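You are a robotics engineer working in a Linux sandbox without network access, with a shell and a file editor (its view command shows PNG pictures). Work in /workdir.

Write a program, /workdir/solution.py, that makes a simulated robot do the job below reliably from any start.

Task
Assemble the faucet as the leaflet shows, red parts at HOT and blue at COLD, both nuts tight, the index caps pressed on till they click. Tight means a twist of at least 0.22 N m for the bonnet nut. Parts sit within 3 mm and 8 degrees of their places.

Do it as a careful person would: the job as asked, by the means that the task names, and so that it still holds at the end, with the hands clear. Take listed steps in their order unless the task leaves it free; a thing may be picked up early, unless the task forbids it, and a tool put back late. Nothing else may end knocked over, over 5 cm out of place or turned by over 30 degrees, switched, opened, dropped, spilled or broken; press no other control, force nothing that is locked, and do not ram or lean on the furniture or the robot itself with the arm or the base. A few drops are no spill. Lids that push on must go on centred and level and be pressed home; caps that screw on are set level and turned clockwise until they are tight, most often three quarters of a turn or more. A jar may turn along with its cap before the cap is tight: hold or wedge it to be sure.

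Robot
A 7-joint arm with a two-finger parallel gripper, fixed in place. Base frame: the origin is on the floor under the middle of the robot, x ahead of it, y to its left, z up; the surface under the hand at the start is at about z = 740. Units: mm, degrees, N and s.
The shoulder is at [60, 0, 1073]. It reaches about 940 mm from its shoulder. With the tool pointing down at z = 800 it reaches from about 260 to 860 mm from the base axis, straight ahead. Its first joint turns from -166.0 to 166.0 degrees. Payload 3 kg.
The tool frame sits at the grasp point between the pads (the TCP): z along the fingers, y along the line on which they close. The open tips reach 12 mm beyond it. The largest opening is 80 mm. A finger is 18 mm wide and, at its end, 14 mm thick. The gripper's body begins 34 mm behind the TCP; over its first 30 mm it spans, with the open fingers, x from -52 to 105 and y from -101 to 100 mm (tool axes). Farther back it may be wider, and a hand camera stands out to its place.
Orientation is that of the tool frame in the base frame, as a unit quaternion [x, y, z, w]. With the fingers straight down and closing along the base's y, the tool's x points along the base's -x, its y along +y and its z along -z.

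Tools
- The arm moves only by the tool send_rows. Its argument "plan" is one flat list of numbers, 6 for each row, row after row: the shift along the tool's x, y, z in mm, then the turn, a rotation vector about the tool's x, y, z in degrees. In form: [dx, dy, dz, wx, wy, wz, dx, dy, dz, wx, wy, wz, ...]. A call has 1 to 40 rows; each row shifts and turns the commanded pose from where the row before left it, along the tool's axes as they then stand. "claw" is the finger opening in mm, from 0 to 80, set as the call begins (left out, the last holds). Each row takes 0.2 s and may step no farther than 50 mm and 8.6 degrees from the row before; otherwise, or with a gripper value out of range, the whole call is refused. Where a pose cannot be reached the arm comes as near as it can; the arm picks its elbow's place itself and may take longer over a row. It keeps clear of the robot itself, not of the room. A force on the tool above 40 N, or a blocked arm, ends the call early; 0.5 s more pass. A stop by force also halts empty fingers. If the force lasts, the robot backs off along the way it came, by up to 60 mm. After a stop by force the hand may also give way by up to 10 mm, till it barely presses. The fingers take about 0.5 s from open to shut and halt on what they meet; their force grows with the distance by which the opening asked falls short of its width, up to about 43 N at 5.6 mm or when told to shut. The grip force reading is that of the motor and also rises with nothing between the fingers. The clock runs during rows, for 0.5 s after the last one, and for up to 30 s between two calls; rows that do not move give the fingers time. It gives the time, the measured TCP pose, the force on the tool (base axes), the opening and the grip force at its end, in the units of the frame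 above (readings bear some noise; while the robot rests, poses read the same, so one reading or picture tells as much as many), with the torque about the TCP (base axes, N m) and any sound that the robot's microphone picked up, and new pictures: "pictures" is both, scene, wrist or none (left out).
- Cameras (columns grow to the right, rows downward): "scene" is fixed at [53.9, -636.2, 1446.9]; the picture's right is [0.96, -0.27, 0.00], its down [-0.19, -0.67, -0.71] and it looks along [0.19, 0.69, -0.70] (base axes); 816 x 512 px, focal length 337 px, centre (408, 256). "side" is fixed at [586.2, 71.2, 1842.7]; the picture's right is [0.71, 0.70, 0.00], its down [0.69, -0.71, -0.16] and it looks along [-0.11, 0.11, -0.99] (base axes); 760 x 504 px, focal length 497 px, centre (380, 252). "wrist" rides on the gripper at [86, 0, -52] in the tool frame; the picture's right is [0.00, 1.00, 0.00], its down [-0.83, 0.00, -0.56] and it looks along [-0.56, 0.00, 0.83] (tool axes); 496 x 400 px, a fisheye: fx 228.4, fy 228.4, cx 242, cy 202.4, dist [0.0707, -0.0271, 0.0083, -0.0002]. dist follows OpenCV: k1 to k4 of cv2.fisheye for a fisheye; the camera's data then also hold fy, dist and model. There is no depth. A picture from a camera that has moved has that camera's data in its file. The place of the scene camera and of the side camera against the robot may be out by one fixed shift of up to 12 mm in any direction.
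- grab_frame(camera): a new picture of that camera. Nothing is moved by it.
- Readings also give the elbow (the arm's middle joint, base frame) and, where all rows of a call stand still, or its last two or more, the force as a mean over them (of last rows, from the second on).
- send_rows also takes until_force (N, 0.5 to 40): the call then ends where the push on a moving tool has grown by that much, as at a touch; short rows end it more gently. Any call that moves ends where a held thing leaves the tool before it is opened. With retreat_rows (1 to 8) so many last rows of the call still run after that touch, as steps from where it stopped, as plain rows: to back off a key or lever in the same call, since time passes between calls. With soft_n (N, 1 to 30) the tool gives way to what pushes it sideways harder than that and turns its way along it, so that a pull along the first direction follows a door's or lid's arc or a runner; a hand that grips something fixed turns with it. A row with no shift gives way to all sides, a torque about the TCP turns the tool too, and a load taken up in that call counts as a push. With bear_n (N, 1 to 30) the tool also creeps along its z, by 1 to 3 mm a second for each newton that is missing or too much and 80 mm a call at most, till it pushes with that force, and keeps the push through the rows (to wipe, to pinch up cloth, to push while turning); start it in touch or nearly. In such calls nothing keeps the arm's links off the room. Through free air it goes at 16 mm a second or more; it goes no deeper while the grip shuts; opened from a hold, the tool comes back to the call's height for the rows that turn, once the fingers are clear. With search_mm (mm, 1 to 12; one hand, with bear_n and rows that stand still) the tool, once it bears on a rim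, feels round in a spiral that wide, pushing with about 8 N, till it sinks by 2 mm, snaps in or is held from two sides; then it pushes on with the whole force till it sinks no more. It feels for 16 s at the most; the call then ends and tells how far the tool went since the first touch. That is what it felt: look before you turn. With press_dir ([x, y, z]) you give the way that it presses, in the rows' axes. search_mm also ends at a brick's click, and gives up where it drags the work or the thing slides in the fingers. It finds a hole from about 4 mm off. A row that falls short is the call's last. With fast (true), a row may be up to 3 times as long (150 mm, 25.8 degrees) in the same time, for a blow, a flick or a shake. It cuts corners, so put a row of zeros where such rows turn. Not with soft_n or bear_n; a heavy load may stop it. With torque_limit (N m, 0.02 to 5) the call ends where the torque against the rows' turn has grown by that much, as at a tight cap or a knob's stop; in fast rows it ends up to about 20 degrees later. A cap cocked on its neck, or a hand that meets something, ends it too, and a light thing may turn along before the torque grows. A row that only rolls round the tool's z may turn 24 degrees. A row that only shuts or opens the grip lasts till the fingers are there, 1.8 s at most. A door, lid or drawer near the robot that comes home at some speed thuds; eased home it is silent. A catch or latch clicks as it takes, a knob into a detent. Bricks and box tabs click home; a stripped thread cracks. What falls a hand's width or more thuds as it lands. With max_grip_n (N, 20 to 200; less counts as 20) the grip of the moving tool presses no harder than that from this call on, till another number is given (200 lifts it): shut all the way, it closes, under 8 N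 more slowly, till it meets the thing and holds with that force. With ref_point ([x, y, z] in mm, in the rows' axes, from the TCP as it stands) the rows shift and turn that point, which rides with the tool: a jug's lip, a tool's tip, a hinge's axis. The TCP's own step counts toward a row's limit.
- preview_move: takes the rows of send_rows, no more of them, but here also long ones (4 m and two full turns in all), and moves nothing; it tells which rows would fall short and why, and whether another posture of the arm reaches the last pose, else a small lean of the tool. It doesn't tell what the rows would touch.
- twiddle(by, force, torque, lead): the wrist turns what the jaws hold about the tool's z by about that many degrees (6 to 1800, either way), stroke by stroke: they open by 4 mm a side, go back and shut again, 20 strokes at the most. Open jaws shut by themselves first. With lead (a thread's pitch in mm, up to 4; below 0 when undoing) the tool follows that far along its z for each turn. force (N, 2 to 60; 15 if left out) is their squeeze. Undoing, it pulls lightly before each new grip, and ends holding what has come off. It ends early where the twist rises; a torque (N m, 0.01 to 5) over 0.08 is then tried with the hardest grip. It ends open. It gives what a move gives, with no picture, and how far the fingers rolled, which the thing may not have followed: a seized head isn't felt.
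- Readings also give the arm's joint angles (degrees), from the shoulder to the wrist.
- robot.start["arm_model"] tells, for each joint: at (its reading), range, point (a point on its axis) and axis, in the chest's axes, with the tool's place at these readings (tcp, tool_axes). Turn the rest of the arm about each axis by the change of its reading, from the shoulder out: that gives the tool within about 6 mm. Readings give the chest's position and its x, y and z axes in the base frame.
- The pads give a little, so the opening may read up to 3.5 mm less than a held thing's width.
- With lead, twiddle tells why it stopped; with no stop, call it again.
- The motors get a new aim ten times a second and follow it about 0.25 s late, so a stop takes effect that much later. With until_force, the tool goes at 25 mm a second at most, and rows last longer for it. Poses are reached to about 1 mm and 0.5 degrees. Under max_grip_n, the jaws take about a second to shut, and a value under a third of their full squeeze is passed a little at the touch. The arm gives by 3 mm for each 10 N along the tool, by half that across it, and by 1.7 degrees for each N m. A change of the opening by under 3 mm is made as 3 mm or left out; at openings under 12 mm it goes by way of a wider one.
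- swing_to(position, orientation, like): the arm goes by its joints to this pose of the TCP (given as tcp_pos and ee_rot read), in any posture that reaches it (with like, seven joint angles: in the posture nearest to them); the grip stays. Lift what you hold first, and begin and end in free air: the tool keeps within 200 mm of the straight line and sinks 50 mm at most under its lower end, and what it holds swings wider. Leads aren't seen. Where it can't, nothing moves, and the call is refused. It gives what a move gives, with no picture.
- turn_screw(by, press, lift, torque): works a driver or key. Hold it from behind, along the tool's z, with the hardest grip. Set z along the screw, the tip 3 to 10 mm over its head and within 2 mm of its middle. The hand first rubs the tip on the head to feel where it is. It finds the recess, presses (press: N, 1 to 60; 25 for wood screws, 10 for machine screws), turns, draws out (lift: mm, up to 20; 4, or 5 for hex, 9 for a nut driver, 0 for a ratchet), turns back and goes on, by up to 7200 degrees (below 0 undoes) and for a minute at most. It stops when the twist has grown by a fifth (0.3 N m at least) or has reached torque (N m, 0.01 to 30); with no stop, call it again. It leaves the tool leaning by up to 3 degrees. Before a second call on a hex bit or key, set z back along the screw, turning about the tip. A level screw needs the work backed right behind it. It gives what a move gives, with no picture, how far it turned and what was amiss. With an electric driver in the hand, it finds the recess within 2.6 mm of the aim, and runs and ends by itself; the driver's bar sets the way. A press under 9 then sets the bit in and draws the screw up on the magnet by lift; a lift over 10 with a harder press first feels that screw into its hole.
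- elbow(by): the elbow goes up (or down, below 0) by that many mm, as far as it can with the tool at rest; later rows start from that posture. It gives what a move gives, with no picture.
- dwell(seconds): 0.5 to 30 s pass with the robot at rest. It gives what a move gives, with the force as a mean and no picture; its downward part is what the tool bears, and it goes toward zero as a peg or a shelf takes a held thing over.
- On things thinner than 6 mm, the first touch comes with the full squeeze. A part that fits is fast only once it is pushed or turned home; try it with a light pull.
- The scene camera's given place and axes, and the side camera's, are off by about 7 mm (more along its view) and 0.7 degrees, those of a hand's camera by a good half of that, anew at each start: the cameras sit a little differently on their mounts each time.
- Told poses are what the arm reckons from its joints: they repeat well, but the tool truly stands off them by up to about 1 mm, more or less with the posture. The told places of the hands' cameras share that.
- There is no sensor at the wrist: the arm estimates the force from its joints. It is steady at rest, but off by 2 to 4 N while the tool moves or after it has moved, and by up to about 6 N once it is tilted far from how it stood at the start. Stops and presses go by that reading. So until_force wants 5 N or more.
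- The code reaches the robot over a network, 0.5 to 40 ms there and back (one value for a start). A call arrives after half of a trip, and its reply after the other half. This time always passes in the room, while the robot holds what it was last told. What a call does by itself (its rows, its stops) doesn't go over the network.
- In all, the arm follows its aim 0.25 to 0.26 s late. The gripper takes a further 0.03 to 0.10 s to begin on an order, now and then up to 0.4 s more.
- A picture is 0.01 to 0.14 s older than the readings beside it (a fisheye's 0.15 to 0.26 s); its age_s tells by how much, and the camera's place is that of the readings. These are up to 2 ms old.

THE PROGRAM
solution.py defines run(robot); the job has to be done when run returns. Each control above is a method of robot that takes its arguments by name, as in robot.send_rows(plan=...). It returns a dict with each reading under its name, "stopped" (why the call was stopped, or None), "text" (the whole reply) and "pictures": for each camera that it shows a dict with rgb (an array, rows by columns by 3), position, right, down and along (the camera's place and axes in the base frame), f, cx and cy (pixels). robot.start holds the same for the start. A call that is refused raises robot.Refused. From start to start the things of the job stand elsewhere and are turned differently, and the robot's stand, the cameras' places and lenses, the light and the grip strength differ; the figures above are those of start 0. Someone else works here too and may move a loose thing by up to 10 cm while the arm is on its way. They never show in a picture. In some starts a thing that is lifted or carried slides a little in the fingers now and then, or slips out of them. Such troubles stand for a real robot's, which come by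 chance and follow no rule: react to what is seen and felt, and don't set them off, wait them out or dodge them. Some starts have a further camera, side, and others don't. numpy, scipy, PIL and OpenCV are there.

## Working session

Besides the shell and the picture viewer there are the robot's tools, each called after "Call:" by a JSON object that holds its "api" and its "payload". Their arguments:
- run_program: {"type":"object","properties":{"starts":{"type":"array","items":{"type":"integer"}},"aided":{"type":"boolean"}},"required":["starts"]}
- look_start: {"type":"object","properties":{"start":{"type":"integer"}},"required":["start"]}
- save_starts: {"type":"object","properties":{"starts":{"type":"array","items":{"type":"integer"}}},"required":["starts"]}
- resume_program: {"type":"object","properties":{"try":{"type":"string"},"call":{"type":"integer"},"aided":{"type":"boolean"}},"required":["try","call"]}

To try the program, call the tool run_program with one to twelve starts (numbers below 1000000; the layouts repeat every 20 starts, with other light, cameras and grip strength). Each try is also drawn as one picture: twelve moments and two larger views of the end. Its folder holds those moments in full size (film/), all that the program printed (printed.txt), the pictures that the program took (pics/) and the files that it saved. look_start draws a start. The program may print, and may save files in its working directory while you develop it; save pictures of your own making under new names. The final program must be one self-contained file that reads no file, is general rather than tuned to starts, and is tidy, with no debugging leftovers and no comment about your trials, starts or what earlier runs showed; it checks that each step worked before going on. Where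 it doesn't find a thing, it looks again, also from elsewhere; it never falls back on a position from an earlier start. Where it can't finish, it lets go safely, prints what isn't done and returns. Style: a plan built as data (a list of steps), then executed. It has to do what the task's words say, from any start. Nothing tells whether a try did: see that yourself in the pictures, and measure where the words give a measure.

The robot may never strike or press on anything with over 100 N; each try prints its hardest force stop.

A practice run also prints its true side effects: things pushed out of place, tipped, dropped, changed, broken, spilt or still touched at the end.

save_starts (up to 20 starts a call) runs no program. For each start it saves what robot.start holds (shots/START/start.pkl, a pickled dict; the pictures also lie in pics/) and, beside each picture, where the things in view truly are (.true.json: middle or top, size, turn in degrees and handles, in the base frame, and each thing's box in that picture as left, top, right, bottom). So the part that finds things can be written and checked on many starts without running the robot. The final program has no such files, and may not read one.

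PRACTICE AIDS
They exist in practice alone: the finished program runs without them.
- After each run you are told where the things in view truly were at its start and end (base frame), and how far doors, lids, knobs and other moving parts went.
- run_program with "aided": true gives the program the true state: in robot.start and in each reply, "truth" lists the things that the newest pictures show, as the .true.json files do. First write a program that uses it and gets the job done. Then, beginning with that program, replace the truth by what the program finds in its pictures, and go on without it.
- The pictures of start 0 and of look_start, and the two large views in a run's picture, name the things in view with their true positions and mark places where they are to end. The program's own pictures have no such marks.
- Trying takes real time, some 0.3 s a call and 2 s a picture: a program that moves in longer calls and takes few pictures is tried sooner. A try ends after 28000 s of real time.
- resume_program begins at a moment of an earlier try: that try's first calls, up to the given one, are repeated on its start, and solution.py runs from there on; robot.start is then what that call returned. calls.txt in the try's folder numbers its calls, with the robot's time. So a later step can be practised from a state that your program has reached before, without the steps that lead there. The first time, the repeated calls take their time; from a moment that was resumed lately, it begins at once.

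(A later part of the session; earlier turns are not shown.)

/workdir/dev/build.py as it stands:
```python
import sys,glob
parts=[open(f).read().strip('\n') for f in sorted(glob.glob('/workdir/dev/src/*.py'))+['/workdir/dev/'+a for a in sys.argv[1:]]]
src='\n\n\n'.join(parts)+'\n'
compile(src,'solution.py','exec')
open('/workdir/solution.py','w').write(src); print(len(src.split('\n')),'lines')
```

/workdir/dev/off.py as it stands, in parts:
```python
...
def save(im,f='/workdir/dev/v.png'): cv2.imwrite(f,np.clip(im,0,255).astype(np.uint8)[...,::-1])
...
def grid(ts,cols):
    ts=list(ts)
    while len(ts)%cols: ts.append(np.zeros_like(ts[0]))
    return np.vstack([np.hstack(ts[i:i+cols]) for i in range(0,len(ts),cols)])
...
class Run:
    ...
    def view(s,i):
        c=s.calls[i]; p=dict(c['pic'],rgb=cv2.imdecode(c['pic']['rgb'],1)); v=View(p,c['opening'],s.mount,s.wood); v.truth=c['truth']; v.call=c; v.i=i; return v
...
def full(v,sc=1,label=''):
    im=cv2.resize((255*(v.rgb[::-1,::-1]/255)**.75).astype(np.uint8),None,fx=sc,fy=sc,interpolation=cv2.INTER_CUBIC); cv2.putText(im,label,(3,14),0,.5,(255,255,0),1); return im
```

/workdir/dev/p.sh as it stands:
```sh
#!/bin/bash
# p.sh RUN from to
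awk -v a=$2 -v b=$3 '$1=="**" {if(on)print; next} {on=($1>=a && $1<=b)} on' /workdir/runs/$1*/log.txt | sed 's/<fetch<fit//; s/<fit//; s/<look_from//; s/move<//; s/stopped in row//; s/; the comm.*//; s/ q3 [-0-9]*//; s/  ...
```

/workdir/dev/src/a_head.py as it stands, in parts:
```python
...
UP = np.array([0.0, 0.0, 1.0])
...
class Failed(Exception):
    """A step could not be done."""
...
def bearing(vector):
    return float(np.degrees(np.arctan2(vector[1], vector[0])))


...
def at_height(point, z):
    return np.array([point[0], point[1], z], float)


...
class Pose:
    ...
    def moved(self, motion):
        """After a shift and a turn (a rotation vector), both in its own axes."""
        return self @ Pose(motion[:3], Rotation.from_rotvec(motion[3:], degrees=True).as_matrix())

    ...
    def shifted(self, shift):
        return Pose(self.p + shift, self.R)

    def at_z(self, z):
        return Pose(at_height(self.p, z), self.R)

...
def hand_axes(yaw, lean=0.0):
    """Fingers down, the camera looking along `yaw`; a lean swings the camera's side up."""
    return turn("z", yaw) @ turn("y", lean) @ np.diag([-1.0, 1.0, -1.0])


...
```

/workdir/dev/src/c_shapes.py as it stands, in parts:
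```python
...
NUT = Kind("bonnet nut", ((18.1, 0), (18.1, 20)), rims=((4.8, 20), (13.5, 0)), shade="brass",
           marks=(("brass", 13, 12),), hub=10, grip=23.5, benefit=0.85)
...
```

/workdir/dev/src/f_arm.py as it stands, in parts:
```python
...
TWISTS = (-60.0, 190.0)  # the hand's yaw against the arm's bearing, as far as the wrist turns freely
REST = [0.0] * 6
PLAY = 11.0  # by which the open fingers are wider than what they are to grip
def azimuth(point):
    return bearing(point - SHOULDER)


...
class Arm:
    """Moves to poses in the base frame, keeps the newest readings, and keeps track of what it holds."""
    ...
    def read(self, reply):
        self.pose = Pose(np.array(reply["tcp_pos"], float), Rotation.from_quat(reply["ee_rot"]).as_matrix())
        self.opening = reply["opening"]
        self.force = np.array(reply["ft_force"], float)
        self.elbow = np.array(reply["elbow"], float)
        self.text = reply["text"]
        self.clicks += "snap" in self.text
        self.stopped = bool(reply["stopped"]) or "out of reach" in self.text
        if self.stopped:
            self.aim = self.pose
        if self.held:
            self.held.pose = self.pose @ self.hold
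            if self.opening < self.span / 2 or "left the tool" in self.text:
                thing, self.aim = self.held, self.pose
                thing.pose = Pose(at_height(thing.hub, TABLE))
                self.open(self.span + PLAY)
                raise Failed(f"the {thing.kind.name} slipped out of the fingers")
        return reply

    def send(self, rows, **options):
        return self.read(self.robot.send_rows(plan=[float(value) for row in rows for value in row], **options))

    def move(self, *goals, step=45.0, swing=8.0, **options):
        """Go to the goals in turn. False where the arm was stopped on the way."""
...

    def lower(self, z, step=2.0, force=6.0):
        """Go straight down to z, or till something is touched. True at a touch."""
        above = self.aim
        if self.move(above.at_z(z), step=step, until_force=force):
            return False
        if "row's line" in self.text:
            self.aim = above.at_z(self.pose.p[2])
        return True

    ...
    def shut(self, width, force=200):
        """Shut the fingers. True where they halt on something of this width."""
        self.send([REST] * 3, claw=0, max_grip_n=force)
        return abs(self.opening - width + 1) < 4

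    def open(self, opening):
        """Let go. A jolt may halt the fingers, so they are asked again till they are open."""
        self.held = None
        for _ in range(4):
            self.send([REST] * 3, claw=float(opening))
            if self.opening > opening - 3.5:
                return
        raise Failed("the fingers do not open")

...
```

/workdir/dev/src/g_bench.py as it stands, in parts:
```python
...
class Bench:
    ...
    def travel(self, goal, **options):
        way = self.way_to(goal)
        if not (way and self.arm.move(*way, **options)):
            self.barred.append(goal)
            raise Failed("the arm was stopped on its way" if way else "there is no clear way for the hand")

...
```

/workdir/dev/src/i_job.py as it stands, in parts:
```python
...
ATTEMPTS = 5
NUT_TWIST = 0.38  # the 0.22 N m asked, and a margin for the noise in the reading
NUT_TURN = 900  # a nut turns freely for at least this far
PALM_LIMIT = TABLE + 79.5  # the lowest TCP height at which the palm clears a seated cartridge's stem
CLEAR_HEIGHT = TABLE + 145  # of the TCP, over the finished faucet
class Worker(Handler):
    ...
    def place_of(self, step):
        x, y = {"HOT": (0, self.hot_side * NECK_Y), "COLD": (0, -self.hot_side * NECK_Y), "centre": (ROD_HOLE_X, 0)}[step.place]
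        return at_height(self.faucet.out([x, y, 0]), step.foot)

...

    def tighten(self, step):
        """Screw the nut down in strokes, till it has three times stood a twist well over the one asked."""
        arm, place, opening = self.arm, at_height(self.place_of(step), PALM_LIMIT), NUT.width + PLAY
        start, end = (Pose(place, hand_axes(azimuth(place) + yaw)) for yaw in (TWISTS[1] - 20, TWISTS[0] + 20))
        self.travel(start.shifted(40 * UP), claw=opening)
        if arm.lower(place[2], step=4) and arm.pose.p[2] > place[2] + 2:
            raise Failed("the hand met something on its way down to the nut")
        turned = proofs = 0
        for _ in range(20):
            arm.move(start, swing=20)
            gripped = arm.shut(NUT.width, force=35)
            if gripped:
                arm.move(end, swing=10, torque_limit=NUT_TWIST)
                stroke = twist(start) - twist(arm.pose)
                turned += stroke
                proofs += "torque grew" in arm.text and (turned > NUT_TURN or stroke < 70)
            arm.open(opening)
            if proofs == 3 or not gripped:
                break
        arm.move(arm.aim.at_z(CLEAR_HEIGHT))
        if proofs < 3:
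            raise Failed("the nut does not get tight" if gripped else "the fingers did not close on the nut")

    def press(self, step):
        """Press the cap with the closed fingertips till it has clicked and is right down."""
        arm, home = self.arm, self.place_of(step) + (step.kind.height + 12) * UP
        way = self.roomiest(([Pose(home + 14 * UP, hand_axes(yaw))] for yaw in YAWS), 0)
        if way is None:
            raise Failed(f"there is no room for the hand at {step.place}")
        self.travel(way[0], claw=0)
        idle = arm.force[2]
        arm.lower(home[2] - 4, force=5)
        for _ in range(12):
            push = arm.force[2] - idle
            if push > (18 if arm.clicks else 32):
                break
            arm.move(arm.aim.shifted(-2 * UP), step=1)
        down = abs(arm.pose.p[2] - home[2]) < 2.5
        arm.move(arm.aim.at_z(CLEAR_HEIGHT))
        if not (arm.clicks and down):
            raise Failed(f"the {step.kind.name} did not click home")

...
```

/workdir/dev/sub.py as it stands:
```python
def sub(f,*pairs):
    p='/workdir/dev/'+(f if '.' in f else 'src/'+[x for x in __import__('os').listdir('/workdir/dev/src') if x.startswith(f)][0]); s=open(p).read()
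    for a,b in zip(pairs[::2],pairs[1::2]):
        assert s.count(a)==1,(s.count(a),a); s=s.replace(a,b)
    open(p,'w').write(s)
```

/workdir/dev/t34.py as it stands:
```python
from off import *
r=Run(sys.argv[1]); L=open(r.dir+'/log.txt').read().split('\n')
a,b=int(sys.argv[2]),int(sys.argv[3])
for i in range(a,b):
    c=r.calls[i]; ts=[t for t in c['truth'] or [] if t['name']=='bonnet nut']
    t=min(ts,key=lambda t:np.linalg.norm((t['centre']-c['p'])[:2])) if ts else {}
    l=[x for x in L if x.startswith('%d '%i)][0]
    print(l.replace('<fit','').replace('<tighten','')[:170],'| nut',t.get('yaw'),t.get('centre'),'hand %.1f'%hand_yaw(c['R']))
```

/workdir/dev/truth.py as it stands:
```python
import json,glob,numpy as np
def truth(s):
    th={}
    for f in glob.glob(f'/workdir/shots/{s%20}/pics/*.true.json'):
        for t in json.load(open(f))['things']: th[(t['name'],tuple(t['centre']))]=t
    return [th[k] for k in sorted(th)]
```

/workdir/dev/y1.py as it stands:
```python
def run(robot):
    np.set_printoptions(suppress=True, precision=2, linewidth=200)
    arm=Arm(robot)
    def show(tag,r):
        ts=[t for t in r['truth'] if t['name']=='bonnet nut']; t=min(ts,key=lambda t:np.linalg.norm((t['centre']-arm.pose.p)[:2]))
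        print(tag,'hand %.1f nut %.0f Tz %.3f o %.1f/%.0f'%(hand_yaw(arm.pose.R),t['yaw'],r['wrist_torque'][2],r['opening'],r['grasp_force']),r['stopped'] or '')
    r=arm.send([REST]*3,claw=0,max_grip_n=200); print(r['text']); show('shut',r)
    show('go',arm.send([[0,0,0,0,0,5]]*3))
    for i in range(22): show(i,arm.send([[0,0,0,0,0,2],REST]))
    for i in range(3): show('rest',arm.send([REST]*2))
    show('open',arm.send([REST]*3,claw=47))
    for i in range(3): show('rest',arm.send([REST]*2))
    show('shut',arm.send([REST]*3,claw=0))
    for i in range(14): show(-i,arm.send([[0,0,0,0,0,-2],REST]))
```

Call:
{"api": "resume_program", "payload": {"try": "runs/027_start125", "call": 85, "aided": true}}

```text
start 125: the program ran to its end; ended at 206 s after 46 calls; force stops 0; side effects: fc nut cold is still touched; picture: runs/028_start125/film.png
truly, at the start (base frame, mm): red valve cartridge middle [119.0, 687.0, 772.0], turned 78.0 degrees; chrome collar middle [-75.0, 642.0, 753.0], turned 14.0 degrees; acrylic knob middle [477.0, 312.0, 757.0], turned 55.0 degrees; blue valve cartridge middle [243.0, 421.0, 772.0], turned -146.0 degrees; chrome collar middle [347.0, 341.0, 753.0], turned -2.0 degrees; acrylic knob middle [627.0, 367.0, 757.0], turned 178.0 degrees; lift rod middle [531.0, 120.0, 790.0], turned -28.0 degrees; bonnet nut middle [99.0, 593.0, 750.0], turned 120.0 degrees; red index cap middle [521.0, 243.0, 747.0], turned -53.0 degrees; bonnet nut middle [234.0, 665.0, 750.0], turned 106.0 degrees; blue index cap middle [325.0, 240.0, 747.0], turned -117.0 degrees
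truly, at the end (base frame, mm): red valve cartridge middle [317.0, 517.0, 819.0], turned 59.0 degrees; chrome collar middle [-75.0, 642.0, 753.0], turned 14.0 degrees; acrylic knob middle [477.0, 312.0, 757.0], turned 55.0 degrees; blue valve cartridge middle [390.0, 445.0, 819.0], turned -165.0 degrees; chrome collar middle [347.0, 341.0, 753.0], turned -2.0 degrees; acrylic knob middle [627.0, 367.0, 757.0], turned 178.0 degrees; lift rod middle [531.0, 120.0, 790.0], turned -28.0 degrees; bonnet nut middle [99.0, 593.0, 750.0], turned 120.0 degrees; red index cap middle [521.0, 243.0, 747.0], turned -53.0 degrees; bonnet nut middle [317.0, 517.0, 805.0], turned 95.0 degrees; blue index cap middle [325.0, 240.0, 747.0], turned -117.0 degrees; leaflet middle [467.0, 698.0, 873.0], turned -47.0 degrees
time_s: 164.3
tcp_pos: [316.9, 517.6, 819.4]
ee_rot: [0.893, 0.45, 0.0, -0.001]
ft_force: [2.1, 1.0, -0.9]
mean force: [1.49, 0.99, -0.8]
wrist_torque: [-0.11, 0.0, -0.25]
opening: 35.0
grasp_force: 38.1
joint angles: [37.3, 31.2, 25.6, 120.2, -23.8, 33.4, -153.8]
elbow: [219.0, 166.0, 1305.0]
joints allow a turn about the tool's z of: [330.0, -80.0]
chest position: [0.1, -0.1, 1073.0]
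chest axes: [[1.0, 0.0, -0.0001], [0.0, 1.0, 0.0], [0.0001, 0.0, 1.0]]
shut hand -126.5 nut 127 Tz -0.250 o 35.0/38 
go hand -141.5 nut 112 Tz -0.020 o 35.0/38 
0 hand -143.7 nut 109 Tz -0.010 o 35.0/38 
1 hand -145.7 nut 107 Tz -0.020 o 35.0/38 
2 hand -147.5 nut 106 Tz -0.100 o 35.0/38 
3 hand -149.7 nut 104 Tz -0.060 o 35.0/38 
4 hand -151.8 nut 102 Tz -0.040 o 35.0/38 
5 hand -153.8 nut 99 Tz 0.040 o 35.0/39 
6 hand -155.6 nut 98 Tz 0.040 o 35.0/38 
7 hand -157.6 nut 96 Tz 0.110 o 35.0/38 
8 hand -159.6 nut 94 Tz -0.120 o 35.0/38 
9 hand -161.5 nut 92 Tz -0.080 o 35.0/38 
10 hand -163.4 nut 90 Tz 0.030 o 35.0/37 
11 hand -165.4 nut 88 Tz 0.000 o 35.0/38 
12 hand -167.3 nut 87 Tz 0.000 o 35.0/38 
13 hand -169.2 nut 85 Tz 0.280 o 35.0/38 
14 hand -171.2 nut 83 Tz 0.110 o 35.0/38 
15 hand -172.8 nut 82 Tz 0.250 o 35.0/38 
16 hand -175.0 nut 80 Tz 0.380 o 35.0/38 
17 hand -176.8 nut 79 Tz 0.380 o 35.0/38 
18 hand -178.7 nut 77 Tz 0.410 o 35.0/38 
19 hand 179.4 nut 76 Tz 0.500 o 35.0/38 
20 hand 177.4 nut 75 Tz 0.520 o 35.2/38 
21 hand 175.3 nut 74 Tz 0.480 o 35.2/38 
rest hand 174.8 nut 74 Tz 0.240 o 35.4/38 
rest hand 174.7 nut 74 Tz 0.240 o 35.4/38 
rest hand 174.7 nut 74 Tz 0.160 o 35.4/38 
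open hand 174.2 nut 74 Tz -0.190 o 47.4/0 
rest hand 174.2 nut 74 Tz -0.180 o 47.4/0 
rest hand 174.2 nut 74 Tz -0.170 o 47.4/0 
rest hand 174.2 nut 74 Tz -0.180 o 47.4/0 
shut hand 174.4 nut 74 Tz -0.070 o 35.4/37 
0 hand 176.1 nut 74 Tz -0.200 o 35.2/37 
-1 hand 178.1 nut 74 Tz -0.400 o 35.0/37 
-2 hand 179.5 nut 74 Tz -0.610 o 35.0/37 
-3 hand -178.3 nut 75 Tz -0.570 o 35.0/37 
-4 hand -176.3 nut 77 Tz -0.670 o 35.0/36 
-5 hand -174.3 nut 79 Tz -0.580 o 35.0/36 
-6 hand -172.1 nut 81 Tz -0.470 o 35.0/37 
-7 hand -170.1 nut 83 Tz -0.400 o 35.0/36 
-8 hand -168.1 nut 85 Tz -0.110 o 35.0/37 
-9 hand -165.9 nut 87 Tz -0.210 o 35.0/36 
-10 hand -163.9 nut 89 Tz -0.110 o 35.0/36 
-11 hand -161.8 nut 91 Tz -0.090 o 35.0/36 
-12 hand -159.8 nut 93 Tz 0.000 o 35.0/37 
-13 hand -157.7 nut 95 Tz -0.090 o 35.0/36
```

```bash
cd /workdir/dev
cat > y2.py <<'E'
def run(robot):
    np.set_printoptions(suppress=True, precision=2, linewidth=200)
    arm=Arm(robot); home=arm.aim
    def nut(r):
        ts=[t for t in r['truth'] if t['name']=='bonnet nut']; return min(ts,key=lambda t:np.linalg.norm((t['centre']-arm.pose.p)[:2]))['yaw']
    def steps(tag,n,d=5):
        R=[arm.send([[0,0,0,0,0,d]]) for _ in range(n)]
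        print(tag,'Tz',*['%.2f'%r['wrist_torque'][2] for r in R]); print('   nut',*[int(nut(r)) for r in R],'o',*[r['opening'] for r in R],'grip',R[-1]['grasp_force'],[r['stopped'] for r in R if r['stopped']],[l for r in R for l in r['text'].split('\n') if 'heard' in l])
    for k in range(2):
        steps('idle',6); arm.send([REST]*3,claw=0,max_grip_n=30 if k==0 else 200)
        steps('load',20); r=arm.send([REST]*3,claw=47); print('open',r['wrist_torque'][2],nut(r))
        arm.aim=arm.pose; arm.move(home,swing=20)
E
python build.py y2.py; grep -n "shut<tighten" ../runs/027_start120/log.txt | cut -d' ' -f1,11-14 | head -9; grep -h "shut<tighten" ../runs/027_start12*/log.txt | awk '{for(i=1;i<=NF;i++) if($i=="o") print $(i+1)}' | cut -d/ -f2 | sort | uniq -c
```

```text
1339 lines
110:108 ln 0 o 35.2/23
114:112 o 35.2/23 F [-0.4
118:116 0 o 35.2/23 F
122:120 0 o 35.2/23 F
126:124 o 35.2/23 F [1.
130:128 o 35.2/23 F [-0.3
134:132 o 36.0/23 F [
138:136 o 36.0/23 F [0.6
186:183 0 o 36.0/22 F
      2 19
     35 20
      2 22
     31 23
      1 24
     16 28
     15 29
      3 30
     27 31
      3 32
      2 34
     13 35
      1 36
     16 38
```

Call:
{"api": "resume_program", "payload": {"try": "runs/027_start125", "call": 85, "aided": true}}

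```text
start 125: the program ran to its end; ended at 210 s after 58 calls; force stops 0; side effects: none; picture: runs/029_start125/film.png
truly, at the start (base frame, mm): red valve cartridge middle [119.0, 687.0, 772.0], turned 78.0 degrees; chrome collar middle [-75.0, 642.0, 753.0], turned 14.0 degrees; acrylic knob middle [477.0, 312.0, 757.0], turned 55.0 degrees; blue valve cartridge middle [243.0, 421.0, 772.0], turned -146.0 degrees; chrome collar middle [347.0, 341.0, 753.0], turned -2.0 degrees; acrylic knob middle [627.0, 367.0, 757.0], turned 178.0 degrees; lift rod middle [531.0, 120.0, 790.0], turned -28.0 degrees; bonnet nut middle [99.0, 593.0, 750.0], turned 120.0 degrees; red index cap middle [521.0, 243.0, 747.0], turned -53.0 degrees; bonnet nut middle [234.0, 665.0, 750.0], turned 106.0 degrees; blue index cap middle [325.0, 240.0, 747.0], turned -117.0 degrees
truly, at the end (base frame, mm): red valve cartridge middle [317.0, 517.0, 819.0], turned 59.0 degrees; chrome collar middle [-75.0, 642.0, 753.0], turned 14.0 degrees; acrylic knob middle [477.0, 312.0, 757.0], turned 55.0 degrees; blue valve cartridge middle [390.0, 445.0, 819.0], turned -165.0 degrees; chrome collar middle [347.0, 341.0, 753.0], turned -2.0 degrees; acrylic knob middle [627.0, 367.0, 757.0], turned 178.0 degrees; lift rod middle [531.0, 120.0, 790.0], turned -28.0 degrees; bonnet nut middle [99.0, 593.0, 750.0], turned 120.0 degrees; red index cap middle [521.0, 243.0, 747.0], turned -53.0 degrees; bonnet nut middle [317.0, 517.0, 805.0], turned 73.0 degrees; blue index cap middle [325.0, 240.0, 747.0], turned -117.0 degrees; leaflet middle [467.0, 698.0, 873.0], turned -47.0 degrees
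idle Tz -0.08 -0.16 -0.11 0.01 -0.03 0.01
   nut 126 126 126 126 126 126 o 46.9 46.9 46.9 46.9 46.9 46.9 grip 0.0 [] []
load Tz 0.00 0.08 0.02 0.08 0.17 0.01 0.06 0.17 0.46 0.48 0.64 0.51 0.52 0.11 0.03 -0.08 0.38 0.27 0.20 0.31
   nut 122 117 112 106 101 97 92 87 83 80 77 77 77 77 77 77 76 76 76 76 o 35.2 35.2 35.2 35.2 35.2 35.2 35.2 35.2 35.2 35.2 35.4 35.9 36.1 35.9 35.6 35.2 35.2 35.6 35.9 36.1 grip 33.7 [] []
open 0.04 76.0
idle Tz -0.04 0.01 -0.06 -0.13 -0.19 -0.05
   nut 76 76 76 76 76 76 o 46.9 46.9 46.9 46.9 46.9 46.9 grip 0.1 [] []
load Tz 0.46 0.41 0.12 0.06 0.46 0.59 0.43 0.17 0.20 0.07 0.32 0.68 0.47 0.43 0.41 0.18 0.37 0.67 0.28 0.19
   nut 76 76 75 75 75 75 75 74 74 74 74 74 74 74 74 74 74 73 73 73 o 35.9 35.9 35.6 35.2 35.2 35.4 35.9 35.9 35.9 35.2 35.2 35.4 35.9 35.9 35.9 35.4 35.2 35.2 35.6 35.9 grip 37.8 [] []
open -0.14 73.0
```

```bash
cd /workdir/runs; for d in 02[2-7]_*; do echo -n "$d:"; grep -h -m1 "tighten.* o 3[56]" $d/log.txt | awk '{for(i=1;i<=NF;i++) if($i=="o") printf "%s  ", $(i+1)}'; done; echo; cd ../dev; ./p.sh 027_start129 58 112 150 | grep -n "tighten" | cut -c1-140 | head -50
```

```text
022_start40:35.0/26  022_start41:36.0/33  022_start42:35.9/28  022_start44:36.1/28  022_start46:35.4/23  022_start47:36.0/26  022_start48:35.3/26  022_start49:36.2/25  022_start52:35.2/33  022_start53:35.0/33  023_start49:024_start60:024_start65:024_start68:024_start69:024_start70:024_start75:025_start83:36.0/38  025_start84:35.9/35  025_start87:36.0/35  025_start91:35.4/38  025_start92:35.2/29  025_start93:35.9/38  025_start95:36.0/32  025_start96:36.0/32  025_start97:35.8/34  025_start99:36.0/31  026_start105:35.1/36  026_start108:35.8/33  026_start109:35.3/36  026_start112:35.5/25  026_start113:35.2/34  026_start114:027_start120:35.2/23  027_start121:36.3/28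  027_start122:35.1/29  027_start123:35.6/31  027_start124:36.2/31  027_start125:35.0/38  027_start126:35.3/35  027_start127:36.1/20  027_start128:35.2/23  027_start129:36.2/20  
7:64 105.1 travel<tighten [317.9 517. 859. ] tw 170 ln 0 o 47.0/0 F [-0.3 -0.3 -0.2] Tz -0.06 
8:65 107.6 lower<tighten [318.2 517.2 818.9] tw 170 ln 0 o 47.0/0 F [ 0.7 -0.8 0.3] Tz 0.06 
9:66 108.4 tighten [318.2 517.2 818.9] tw 170 ln 0 o 47.0/0 F [ 0.7 -0.9 0.3] Tz 0.06 
10:67 109.7 shut<tighten [318.3 517.1 819. ] tw 170 ln 0 o 36.2/20 F [ 0.8 -1. 0.3] Tz 0.04 
11:68 114.5 tighten [317.7 516.6 818.3] tw -40 ln 0 o 36.2/20 F [-1.1 -3. -0.2] Tz 0.14 
12:69 115.6 open<tighten [317.7 517.1 819.3] tw -40 ln 0 o 47.3/0 F [ 0.1 -1. 0.5] Tz 0.11 
13:70 118.3 tighten [317.7 517.2 819.2] tw 170 ln 0 o 47.3/0 F [ 0.4 -1.9 0.3] Tz 0.02 
14:71 119.7 shut<tighten [318. 517.1 819.1] tw 170 ln 0 o 36.2/20 F [ 0.9 -2.4 0.4] Tz 0.06 
15:72 125.3 tighten [317.7 516.6 818.3] tw -40 ln 0 o 36.2/21 F [ 0.9 0.4 -0.2] Tz -0.14 
16:73 127.3 open<tighten [318.1 516.9 819.1] tw -40 ln 0 o 47.3/0 F [ 0.5 -0.2 -1.1] Tz -0.14 
17:74 130.1 tighten [318.5 517. 819.4] tw 170 ln 0 o 47.3/0 F [-0.6 0.1 -0.3] Tz 0.04 
18:75 131.4 shut<tighten [318.4 517.1 819.4] tw 170 ln 0 o 36.2/20 F [-0.5 0.4 -0.7] Tz 0.05 
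19:76 136.2 tighten [317.5 516.6 818.5] tw -41 ln 0 o 36.2/20 F [-3.1 -2.1 1.1] Tz -0.01 
20:77 137.9 open<tighten [317.5 516.6 818.5] tw -41 ln 0 o 47.3/0 F [0. 0.1 0.2] Tz 0.04 
21:78 140.7 tighten [318.5 516.7 818.8] tw 170 ln 0 o 47.3/0 F [-0.5 -1.1 -0.2] Tz -0.04 
22:79 142.0 shut<tighten [318.1 516.8 819. ] tw 170 ln 0 o 36.0/20 F [ 0. -1.7 -0.4] Tz -0.04 
23:80 146.8 tighten [317.7 516.5 818.1] tw -41 ln 0 o 36.0/20 F [-1.7 -2.6 -0.5] Tz 0.03 
24:81 148.1 open<tighten [317.7 516.6 819.2] tw -40 ln 0 o 47.0/0 F [ 0.8 0.3 -1.1] Tz 0.08 
25:82 150.8 tighten [318.3 516.6 819. ] tw 170 ln 0 o 47.0/0 F [-1.2 -1.1 -0.4] Tz 0.07 
26:83 152.2 shut<tighten [318. 516.9 819. ] tw 170 ln 0 o 36.2/20 F [-1.1 -1.1 -0.2] Tz 0.13 
27:84 157.7 tighten [317.7 516.5 818.1] tw -40 ln 0 o 36.2/20 F [-0.1 -0.4 0.5] Tz 0.01 
28:85 159.7 open<tighten [317.9 516.7 818.5] tw -40 ln 0 o 47.3/0 F [ 0.7 -0.5 -0.4] Tz 0.07 
29:86 162.5 tighten [318.6 517. 819.4] tw 170 ln 0 o 47.3/0 F [-0.7 -0.2 0.5] Tz 0.08 
30:87 163.8 shut<tighten [318.4 517. 818.9] tw 170 ln 0 o 36.2/20 F [-1.3 -0.3 -0.1] Tz 0.16 
31:88 170.6 tighten [317.8 516.7 819.4] tw -40 ln 0 o 35.1/18 F [ 0.1 -0.5 0.6] Tz 0.06 
32:89 171.7 open<tighten [317.7 516.7 819.4] tw -40 ln 0 o 47.3/0 F [0.6 0.1 0.2] Tz -0.02 
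33:90 174.4 tighten [318.5 517.1 818.8] tw 170 ln 0 o 47.3/0 F [ 0.4 0.1 -0.6] Tz -0.01 
34:91 175.8 shut<tighten [318.2 517.2 818.9] tw 170 ln 0 o 35.1/20 F [ 0.5 -1.5 -0.7] Tz 0.28 
35:92 180.5 tighten [318.1 516.8 819.2] tw -41 ln 0 o 35.4/20 F [1.6 2.1 0.5] Tz -0.04 
36:93 181.8 open<tighten [318.2 516.8 819.2] tw -40 ln 0 o 47.3/0 F [0.9 1.6 0.3] Tz -0.02 
37:94 184.6 tighten [317.8 516.2 819. ] tw 170 ln 0 o 47.3/0 F [-0.4 -1. -0.3] Tz 0.11 
38:95 185.9 shut<tighten [317.9 516.7 818.8] tw 170 ln 0 o 35.4/20 F [-0.7 -0.8 -1.4] Tz 0.08 
39:96 193.1 tighten [317.8 516.5 819. ] tw -40 ln 0 o 35.4/20 F [-0.9 -0.9 0.9] Tz 0.02 
40:97 194.4 open<tighten [317.8 516.5 819. ] tw -40 ln 0 o 47.6/0 F [-0.5 -1.1 0.6] Tz -0.04 
41:98 197.2 tighten [317.8 516.7 818.9] tw 170 ln 0 o 47.6/0 F [-0.4 -1.3 -1.1] Tz 0.06 
42:99 198.6 shut<tighten [317.9 516.7 818.8] tw 170 ln 0 o 35.4/20 F [-0.2 -1.1 -1. ] Tz -0.04 
43:100 206.1 tighten [318. 516.6 819.1] tw -40 ln 0 o 35.7/20 F [-1.3 -0.1 -0.8] Tz 0.07 
44:101 207.5 open<tighten [318. 516.6 819.1] tw -40 ln 0 o 47.6/0 F [-1.2 -0.7 -1.1] Tz 0.03 
45:102 210.2 tighten [318.2 517.4 819. ] tw 170 ln 0 o 47.6/0 F [ 0.8 -1.5 -0.9] Tz -0.05 
46:103 211.7 shut<tighten [318.3 517.3 818.8] tw 170 ln 0 o 35.4/20 F [ 0.5 1.1 -2.2] Tz -0.15 
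47:104 212.8 tighten [318.4 517.2 818.5] tw 160 ln 0 o 35.7/20 F [-0.5 -0.4 -0.7] Tz 0.17 3: the torque grew by the amount asked
48:105 214.1 open<tighten [318.4 517.2 818.5] tw 160 ln 0 o 46.7/0 F [-0.8 -1.1 -1. ] Tz 0.12 
49:106 214.8 tighten [317.8 517.4 819.2] tw 170 ln 0 o 46.7/0 F [-0.2 -0.3 -0.4] Tz 0.01 
50:107 216.2 shut<tighten [318.3 517.2 819.2] tw 170 ln 0 o 35.7/20 F [ 2.9 -1.3 -0.3] Tz -0.12 
51:108 217.2 tighten [318.4 517.2 819.1] tw 162 ln 0 o 35.7/20 F [-0.5 -3.3 0.3] Tz 0.14 3: the torque grew by the amount asked
52:109 218.5 open<tighten [318. 517.5 819.2] tw 161 ln 0 o 47.6/0 F [-0.9 -0.5 0. ] Tz 0.02 
53:110 219.2 tighten [317.6 517.7 819.5] tw 170 ln 0 o 47.6/0 F [-0.5 -1.2 -2. ] Tz -0.05 
54:111 220.6 shut<tighten [318. 517.3 819.3] tw 169 ln 0 o 35.4/20 F [ 1. -1.5 -1.2] Tz -0.02 
55:112 221.6 tighten [318.2 517.2 819.3] tw 161 ln 0 o 35.7/20 F [ 0.4 -0.9 0.8] Tz 0.21 3: the torque grew by the amount askedgrep: 023_start49/log.txt: No such file or directory
```

Call:
{"api": "resume_program", "payload": {"try": "runs/027_start129", "call": 86, "aided": true}}

```text
start 129: the program ran to its end; ended at 210 s after 58 calls; force stops 0; side effects: none; picture: runs/030_start129/film.png
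truly, at the start (base frame, mm): red valve cartridge middle [321.0, 637.0, 772.0], turned -74.0 degrees; chrome collar middle [116.0, 572.0, 753.0], turned 128.0 degrees; acrylic knob middle [323.0, 286.0, 757.0], turned 24.0 degrees; blue valve cartridge middle [250.0, 659.0, 772.0], turned -99.0 degrees; chrome collar middle [146.0, 434.0, 753.0], turned -170.0 degrees; acrylic knob middle [494.0, 415.0, 757.0], turned -80.0 degrees; lift rod middle [627.0, 238.0, 790.0], turned -58.0 degrees; bonnet nut middle [203.0, 752.0, 750.0], turned -23.0 degrees; red index cap middle [507.0, 142.0, 747.0], turned -49.0 degrees; bonnet nut middle [196.0, 629.0, 750.0], turned 127.0 degrees; blue index cap middle [474.0, 324.0, 747.0], turned -7.0 degrees
truly, at the end (base frame, mm): red valve cartridge middle [317.0, 517.0, 819.0], turned -75.0 degrees; chrome collar middle [116.0, 572.0, 753.0], turned 128.0 degrees; acrylic knob middle [323.0, 286.0, 757.0], turned 24.0 degrees; blue valve cartridge middle [390.0, 445.0, 819.0], turned -119.0 degrees; chrome collar middle [146.0, 434.0, 753.0], turned -170.0 degrees; acrylic knob middle [494.0, 415.0, 757.0], turned -80.0 degrees; lift rod middle [627.0, 238.0, 790.0], turned -58.0 degrees; bonnet nut middle [203.0, 752.0, 750.0], turned -23.0 degrees; red index cap middle [507.0, 142.0, 747.0], turned -49.0 degrees; bonnet nut middle [317.0, 517.0, 805.0], turned 98.0 degrees; blue index cap middle [474.0, 324.0, 747.0], turned -7.0 degrees; leaflet middle [530.0, 682.0, 873.0], turned -39.0 degrees; rod block middle [625.0, 238.0, 755.0], turned -58.0 degrees
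idle Tz 0.13 0.12 -0.02 0.05 -0.04 -0.07
   nut 145 145 145 145 145 145 o 47.3 47.3 47.3 47.3 47.3 47.3 grip 0.1 [] []
load Tz -0.06 0.00 -0.06 -0.01 -0.10 0.07 0.12 0.21 0.07 0.04 0.41 0.43 0.37 0.07 0.06 0.03 -0.01 0.37 0.25 0.17
   nut 140 135 130 125 120 115 110 108 108 108 104 101 101 101 101 101 101 100 100 100 o 36.2 36.2 36.2 36.2 36.2 36.2 36.2 36.2 35.7 35.1 35.1 35.4 36.0 36.2 36.2 36.0 35.4 35.4 35.7 36.2 grip 19.8 [] []
open -0.05 100.0
idle Tz -0.09 0.03 0.03 0.02 0.04 0.04
   nut 100 100 100 100 100 100 o 47.3 47.3 47.3 47.3 47.3 47.3 grip 0.1 [] []
load Tz 0.25 0.20 0.21 0.13 0.03 0.28 0.34 0.24 0.12 0.08 -0.03 0.20 0.38 0.25 0.24 0.14 0.05 0.05 0.28 0.22
   nut 100 100 100 99 99 99 99 99 99 99 99 99 99 99 99 99 99 99 98 98 o 35.7 36.2 36.2 36.0 35.7 35.1 35.7 36.0 36.2 36.0 35.7 35.1 35.7 36.0 36.2 36.2 35.7 35.1 35.7 36.0 grip 19.7 [] []
open 0.08 98.0
```

```bash
cd /workdir/dev; python t34.py 027_start122 140 152; grep -h "limit at" ../runs/02[2-7]*/log.txt | cut -c1-150
```

```text
140 263.7 shut [425.7 480.6 819.8] tw 170 ln 0 o 35.1/29 F [0.4 0.  0. ] Tz -0.08 q3 17   | nut 117.0 [425.0, 480.0, 809.0] hand -137.3
141 268.8 move [424.3 479.9 818.8] tw -40 ln 0 o 35.1/29 F [-2.4 -1.7  0. ] Tz 0.07 q3 -22   | nut -93.0 [425.0, 480.0, 808.0] hand 12.5
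142 270.3 open [425.5 480.9 819.7] tw -40 ln 0 o 47.1/0 F [ 0.6  1.1 -0.5] Tz 0.00 q3 -22   | nut -93.0 [425.0, 480.0, 808.0] hand 12.5
143 273.2 move [425.4 480.6 820. ] tw 170 ln 0 o 47.1/0 F [ 0.1 -0.3 -1.5] Tz -0.03 q3 18   | nut -93.0 [425.0, 480.0, 808.0] hand -137.2
144 274.5 shut [425.6 480.5 820.1] tw 170 ln 0 o 35.1/29 F [ 0.3 -0.6 -1.6] Tz -0.03 q3 18   | nut -93.0 [425.0, 480.0, 808.0] hand -137.2
145 279.6 move [424.6 479.9 819.3] tw -40 ln 0 o 35.1/29 F [-2.6 -1.4 -0.2] Tz 0.02 q3 -23   | nut 56.0 [425.0, 480.0, 807.0] hand 12.5
146 280.4 open [425.1 479.9 819.4] tw -40 ln 0 o 47.1/0 F [ 0.3  0.1 -0.4] Tz 0.04 q3 -23  stopped in row 1: the force on the tool passed its limit at 40 N (the readings  | nut 56.0 [425.0, 480.0, 807.0] hand 12.4
147 283.1 move [425.3 481.  818.7] tw 171 ln 0 o 39.9/0 F [0.  1.  0.1] Tz -0.01 q3 18   | nut 56.0 [425.0, 480.0, 807.0] hand -136.6
148 284.4 shut [425.4 480.5 819.4] tw 170 ln 0 o 35.1/29 F [ 1.3 -0.9  0.5] Tz -0.02 q3 18   | nut 56.0 [425.0, 480.0, 807.0] hand -137.1
149 289.5 move [424.7 480.1 818.3] tw -40 ln 0 o 35.1/29 F [-3.  -3.4  0.2] Tz -0.01 q3 -22   | nut -154.0 [425.0, 480.0, 806.0] hand 12.6
150 291.3 open [424.7 480.1 818.3] tw -40 ln 0 o 47.1/0 F [-0.3  0.1  0.4] Tz -0.08 q3 -22   | nut -155.0 [425.0, 480.0, 806.0] hand 12.4
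151 294.0 move [425.5 480.7 819.6] tw 170 ln 0 o 47.1/0 F [-1.3 -0.2  0.2] Tz 0.00 q3 18   | nut -155.0 [425.0, 480.0, 806.0] hand -137.0
217 416.4 fit [ 589.9 -161.7  836. ] tw 77 ln 0 o 48.8/43 F [-2.2  0.7  0.8] Tz 0.06 q3 6 held knob off [-0.6  0.3 -0.3] tilt 0 stopped in row 2: the 
123 234.5 grip<tighten [390.5 445.1 818.8] tw -40 ln 0 o 42.0/0 F [ 0.5 -0.3  0. ] Tz 0.13 q3 -21  stopped in row 1: the force on the tool passed its 
154 305.2 shut<pinch<draw_out<fetch<fit [453.8 366.9 779.4] tw 188 ln 48 o 0.0/24 F [1.  0.6 0.7] Tz -0.05 q3 63  stopped in row 1: the force on the t
288 518.4 insert2<fit [328.2 435.4 861.3] tw 32 ln 1 o 58.5/1 F [ 1.4 -0.7  3.2] Tz -0.19 q3 -9  stopped in row 1: the force on the tool passed its li
146 280.4 open<tighten [425.1 479.9 819.4] tw -40 ln 0 o 47.1/0 F [ 0.3  0.1 -0.4] Tz 0.04 q3 -23  stopped in row 1: the force on the tool passed its 
```

```bash
cd /workdir/dev; ./p.sh 027_start122 178 290 170 | grep -v "^[0-9]* [0-9.]* look<" | head -70
```

```text
178 339.5 insert [354. 553. 891.7] tw 58 ln 0 o 43.5/29 F [-0.6 1.2 1.9] Tz 0.06 held collar off [-0. -0. 0.2] tilt 1/1 
179 347.4 lower<insert [354. 552.9 818.1] tw 58 ln 0 o 43.5/29 F [0. 0.6 0.4] Tz 0.04 held collar off [-0.1 -0.1 -0.4] tilt 0/-0 
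180 348.7 open<let_go [353.9 552.9 818.2] tw 58 ln 0 o 56.7/0 F [0. 0.6 0.6] Tz 0.04 
181 350.0 let_go [353.9 552.8 883.2] tw 58 ln 0 o 56.7/0 F [-0.5 -0.1 0. ] Tz -0.07 
183 352.5 travel<look_at<measure<find [213.9 406.3 875.8] tw 61 ln 0 o 56.7/0 F [ 0.4 0.7 -0.8] Tz 0.01 
185 355.4 travel<come_down<pick [266. 339.3 797.3] tw 61 ln 0 o 56.7/0 F [-0.5 1.6 0.2] Tz -0.02 
** fit the collar at COLD: the collar is no longer where it was
187 357.9 travel<look_at<measure<find [213.1 406.7 877.8] tw 61 ln 0 o 56.7/0 F [-0.2 0.1 2.3] Tz -0.02 
189 361.8 travel<survey<find [ 119.3 666.9 1026. ] tw -40 ln 0 o 56.7/0 F [-0.4 0.1 0.2] Tz -0.02 
191 364.5 travel<survey<find [ 332.2 454.1 1025.7] tw -14 ln 0 o 56.7/0 F [-2.1 1.7 0. ] Tz -0.04 
193 367.2 travel<survey<find [ 544.3 242.1 1025.2] tw 18 ln 0 o 56.7/0 F [ 0.4 1.5 -0.6] Tz -0.04 
195 371.6 travel<look_at<measure<find [292.4 392.1 878. ] tw 61 ln 0 o 56.7/0 F [0.4 0.5 1.3] Tz 0.06 
197 374.4 travel<come_down<pick [333. 316.3 798.2] tw 61 ln 0 o 56.7/0 F [-1.6 0.8 1.4] Tz 0.05 
199 377.1 lower<come_down<pick [332.8 317.1 770.2] tw 61 ln 0 o 56.7/0 F [ 0.8 0.3 -0.3] Tz 0.02 
200 378.4 shut<take<pick [332.7 316.9 770.3] tw 61 ln 0 o 44.1/29 F [0.8 0.3 0. ] Tz 0.02 
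201 379.5 lift<pick [332.4 316.6 815.4] tw 61 ln 0 o 44.1/29 F [-0.1 1.2 -1.5] Tz -0.15 held collar off [ 1.5 0. -0.9] tilt 0/-0 
203 382.6 travel<insert [426.3 481. 897.9] tw 67 ln 0 o 44.1/29 F [-0.1 -0.2 0. ] Tz 0.01 held collar off [ 1. -0.2 -0.4] tilt 0/-0 
205 384.0 insert [425.8 480.4 891.2] tw 67 ln 0 o 44.1/29 F [-0.8 -0.1 0.6] Tz 0.15 held collar off [ 0.2 0. -0.1] tilt 0/-0 
206 391.8 lower<insert [425.7 480.9 819.6] tw 67 ln 0 o 44.1/29 F [-0.5 1.1 0.8] Tz 0.17 held collar off [ 0.7 0.1 -0.7] tilt 0/-0 
207 393.5 open<let_go [425.6 481. 819.7] tw 67 ln 0 o 57.3/0 F [0.2 0.9 0.7] Tz 0.18 
208 394.8 let_go [425.3 480.5 885.1] tw 67 ln 0 o 57.3/0 F [ 0.2 1.3 -0.7] Tz 0.01 
210 397.4 travel<look_at<measure<find [371. 715.4 878.5] tw 33 ln 0 o 57.3/0 F [-0.3 -0.7 0.1] Tz -0.06 
212 401.4 travel<survey<find [ 120.5 667.1 1025.7] tw -40 ln 0 o 57.3/0 F [ 0.6 1.2 -0.1] Tz -0.03 
214 404.1 travel<survey<find [ 331.9 453.9 1026.2] tw -14 ln 0 o 57.3/0 F [-0.7 0.6 0.1] Tz -0.05 
216 406.8 travel<survey<find [ 544.2 241.6 1025. ] tw 19 ln 0 o 57.3/0 F [-0.9 1.4 -0.5] Tz 0.03 
218 411.2 travel<look_at<measure<find [372.1 715.9 878.3] tw 33 ln 0 o 57.3/0 F [0. 0.2 0.3] Tz -0.05 
220 415.2 travel<look_at<measure<find [388. 678.7 938.7] tw -15 ln 0 o 57.3/0 F [ 1.1 0.3 -0.2] Tz -0.07 
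222 421.9 travel<look_at<measure<find [-261.4 723. 879.3] tw 56 ln 0 o 57.3/0 F [-0.5 -0.5 1.7] Tz -0.05 
224 429.8 travel<look_at<measure<find [577.6 59.1 877.3] tw 64 ln 0 o 57.3/0 F [0.1 1.3 0.7] Tz -0.06 
226 435.0 travel<look_at<measure<find [ 79.8 418.5 878.5] tw 63 ln 0 o 57.3/0 F [ 0.5 -0.1 -1.3] Tz -0.02 
228 439.6 travel<look_at<measure<find [587.6 563.3 877.8] tw 93 ln 0 o 57.3/0 F [-0.7 1.7 0.9] Tz 0.00 
230 442.3 travel<look_at<measure<find [596.7 585.9 938.8] tw 82 ln 0 o 57.3/0 F [-0.2 1.7 0.5] Tz -0.12 
232 446.0 travel<look_at<measure<find [618.5 545.2 938.6] tw 36 ln 0 o 57.3/0 F [-1. 0.5 -0.2] Tz -0.04 
** fit the knob at HOT: there is no room to grip the knob
234 454.2 travel<survey<find [ 119.7 667.5 1025.3] tw -40 ln 0 o 57.3/0 F [1. 2.3 1.3] Tz -0.02 
236 456.9 travel<survey<find [ 332.3 453.7 1025.7] tw -14 ln 0 o 57.3/0 F [0.1 1.3 0.2] Tz 0.01 
238 459.7 travel<survey<find [ 543.1 242.2 1026.1] tw 18 ln 0 o 57.3/0 F [0.7 0.1 0.6] Tz 0.02 
240 464.2 travel<look_at<measure<find [394.8 704.9 878.9] tw 15 ln 0 o 57.3/0 F [-0.4 1.2 -0.9] Tz 0.07 
242 470.7 travel<look_at<measure<find [-260.6 720.6 878.2] tw 56 ln 0 o 57.3/0 F [ 0.2 -0.8 0.1] Tz -0.05 
244 478.5 travel<look_at<measure<find [579.9 58.8 875.3] tw 64 ln 1 o 57.3/0 F [ 0.1 0.2 -0.6] Tz 0.05 
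246 483.3 travel<look_at<measure<find [508.6 617.9 876.2] tw 96 ln 1 o 57.3/0 F [ 0.2 -0.4 0.1] Tz -0.03 
248 485.9 travel<look_at<measure<find [518.1 619.4 877.5] tw 86 ln 0 o 57.3/0 F [ 1.2 0.6 -0.1] Tz 0.06 
250 488.2 travel<look_at<measure<find [523.6 613.3 878.3] tw 87 ln 0 o 57.3/0 F [ 0.4 -0.1 0.2] Tz -0.03 
252 491.2 travel<look_at<look_round<measure<find [612.1 507. 878.8] tw 78 ln 0 o 57.3/0 F [-0.7 1.3 -1.4] Tz -0.06 
254 494.1 travel<look_at<look_round<measure<find [567.5 503.4 878.4] tw 15 ln 0 o 57.3/0 F [ 0.6 0.5 -0.3] Tz 0.00 
256 500.2 travel<look_at<measure<find [598.1 577.7 937.6] tw 83 ln 1 o 57.3/0 F [ 1.4 0.1 -0.8] Tz -0.02 
258 503.2 travel<look_at<look_round<measure<find [675.3 478.1 878.7] tw 82 ln 0 o 57.3/0 F [-0.2 0.8 -0.1] Tz -0.05 
260 506.1 travel<look_at<look_round<measure<find [630.9 474.4 877.8] tw 20 ln 0 o 57.3/0 F [ 1.5 -0.1 0.2] Tz -0.06 
262 513.2 travel<survey<find [ 86.7 770.4 1026.6] tw 17 ln 0 o 57.3/0 F [ 0.7 -0.8 -0.2] Tz -0.12 
264 515.9 travel<survey<find [ 300.4 614.3 1027.4] tw 36 ln 0 o 57.3/0 F [ 1.3 0.6 -0.4] Tz -0.09 
266 518.6 travel<survey<find [ 511.6 402.3 1026.2] tw 63 ln 0 o 57.3/0 F [ 1.3 1. -0.1] Tz 0.02 
268 522.1 travel<look_at<measure<find [438.7 624.4 878.8] tw 61 ln 0 o 57.3/0 F [ 0.4 -0.3 0. ] Tz -0.07 
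270 527.7 travel<come_down<pick [478.7 547.6 806. ] tw 177 ln 0 o 61.2/0 F [-1. 1.3 0.8] Tz -0.02 
272 531.2 lower<come_down<pick [478.3 547.6 761.4] tw 177 ln 0 o 61.2/0 F [1.9 0.4 0.3] Tz 0.19 
273 532.5 shut<take<pick [478.5 547.1 761.3] tw 177 ln 0 o 51.0/29 F [0.9 1.4 1. ] Tz 0.05 
274 533.6 lift<pick [478.9 547.3 806.9] tw 177 ln 0 o 51.0/29 F [-0.5 1.4 -0.6] Tz -0.10 held knob off [-0.9 -0.5 0.6] tilt 0/-0 
276 538.1 travel<insert [354. 552.6 888.1] tw 78 ln 0 o 51.0/29 F [ 0.5 0.7 -0.6] Tz 0.02 held knob off [-0.4 -0.3 -0.2] tilt 0/-0 
278 539.6 insert [353.5 552. 882.1] tw 78 ln 0 o 51.0/29 F [0.5 0.9 0. ] Tz 0.18 held knob off [-0.5 0.3 -0.2] tilt 0/-0 
279 545.1 lower<insert [353.1 552.6 836.4] tw 78 ln 0 o 51.0/29 F [-1.1 -0.2 2.7] Tz 0.16 held knob off [-0.4 -0.2 0.1] tilt 0/-0 
280 546.4 open<let_go [353.2 552.5 835.5] tw 78 ln 0 o 60.9/0 F [ 0.3 0.8 -0.1] Tz 0.15 
281 547.5 let_go [353.1 552.8 885.1] tw 78 ln 0 o 60.9/0 F [-0.2 0.2 -0.3] Tz 0.02 
283 549.7 travel<look_at<measure<find [510.4 504.1 878.5] tw 72 ln 0 o 60.9/0 F [ 0.4 0. -0.2] Tz -0.03 
285 553.1 travel<come_down<pick [550.7 428.5 806.9] tw 89 ln 0 o 60.9/0 F [-0.3 -0.8 0.7] Tz 0.01 
287 556.7 lower<come_down<pick [549.8 429. 761.8] tw 89 ln 0 o 60.9/0 F [0.4 1.4 1.2] Tz 0.19 
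288 558.1 shut<take<pick [549.7 429. 761.7] tw 89 ln 0 o 50.7/29 F [0.3 1.5 1. ] Tz 0.16 
289 559.2 lift<pick [549.8 428.7 807.6] tw 89 ln 0 o 50.7/29 F [ 0.7 0.9 -0.8] Tz -0.11 held knob off [-0.4 -0.3 -0.1] tilt 0/0 
```

```bash
cd /workdir/dev; python - <<'E'
from sub import sub
s=open('src/i_job.py').read()
a=s.index('    def tighten'); b=s.index('    def press')
s=s[:a]+'''    def grip_nut(self):
        if not self.arm.shut(NUT.width, NUT_SQUEEZE):
            raise Failed("the fingers did not close on the nut")

    def snug(self):
        """One slow stroke that never turns back. True once the nut has, over 35 degrees, stood the twist again and again."""
        idle = np.mean([self.arm.roll(5) for _ in range(6)])
        self.grip_nut()
        resisted = []
        for index in range(36):
            if self.arm.roll(5) - idle > NUT_TWIST:
                resisted.append(index)
            if len(resisted) > 2 and index >= resisted[0] + 7:
                return True
        return False

    def tighten(self, step):
        """Run the nut down its thread in quick strokes, then turn it on till the pads slip round it."""
        arm, place, opening = self.arm, at_height(self.place_of(step), PALM_LIMIT), NUT.width + PLAY
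        start, end = (Pose(place, hand_axes(azimuth(place) + yaw)) for yaw in (TWISTS[1] - 20, TWISTS[0] + 20))
        self.travel(start.shifted(40 * UP), claw=opening)
        try:
            if arm.lower(place[2], step=4) and arm.pose.p[2] > place[2] + 2:
                raise Failed("the hand met something on its way down to the nut")
            for _ in range(FREE_STROKES):
                self.grip_nut()
                arm.move(end, swing=10)
                arm.open(opening)
                arm.move(start, swing=20)
            for _ in range(FREE_STROKES + 2):
                if self.snug():
                    return
                arm.open(opening)
                arm.move(start, swing=20)
            raise Failed("the nut does not get tight")
        finally:
            arm.open(opening)
            arm.move(arm.aim.at_z(CLEAR_HEIGHT))

'''+s[b:]
open('src/i_job.py','w').write(s)
sub('i','''NUT_TWIST = 0.38  # the 0.22 N m asked, and a margin for the noise in the reading
NUT_TURN = 900  # a nut turns freely for at least this far
''','''NUT_TWIST = 0.26  # the 0.22 N m asked, and a margin for the noise in the reading
NUT_SQUEEZE = 26  # the pads then slip at about twice that twist, which spares the thread
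FREE_STROKES = 5  # of the wrist, that a nut takes before it seats
''')
sub('f','''        self.elbow = np.array''','''        self.torque = reply["wrist_torque"][2]
        self.elbow = np.array''',
'''    def lower(self, z,''','''    def roll(self, degrees):
        """Turn the hand clockwise; the torque against that, as it then reads."""
        self.move(self.aim.moved(np.array([0, 0, 0, 0, 0, degrees])))
        return self.torque

    def lower(self, z,''',
'''            if self.opening > opening - 3.5:''','''            if self.opening > opening - 3.5 and not self.stopped:''')
E
python - <<'E'
from off import *
r=Run('027_start122'); print(r.frame.p,r.leaflet.p,bearing(r.leaflet.R[:,0]))
save(grid([full(r.view(i),1,str(i)) for i in (211,213,215,217,221,269)],3))
E
```

```text
[389.45 516.62 765.  ] [556.48 596.04 740.  ] 49.000000000000064
```

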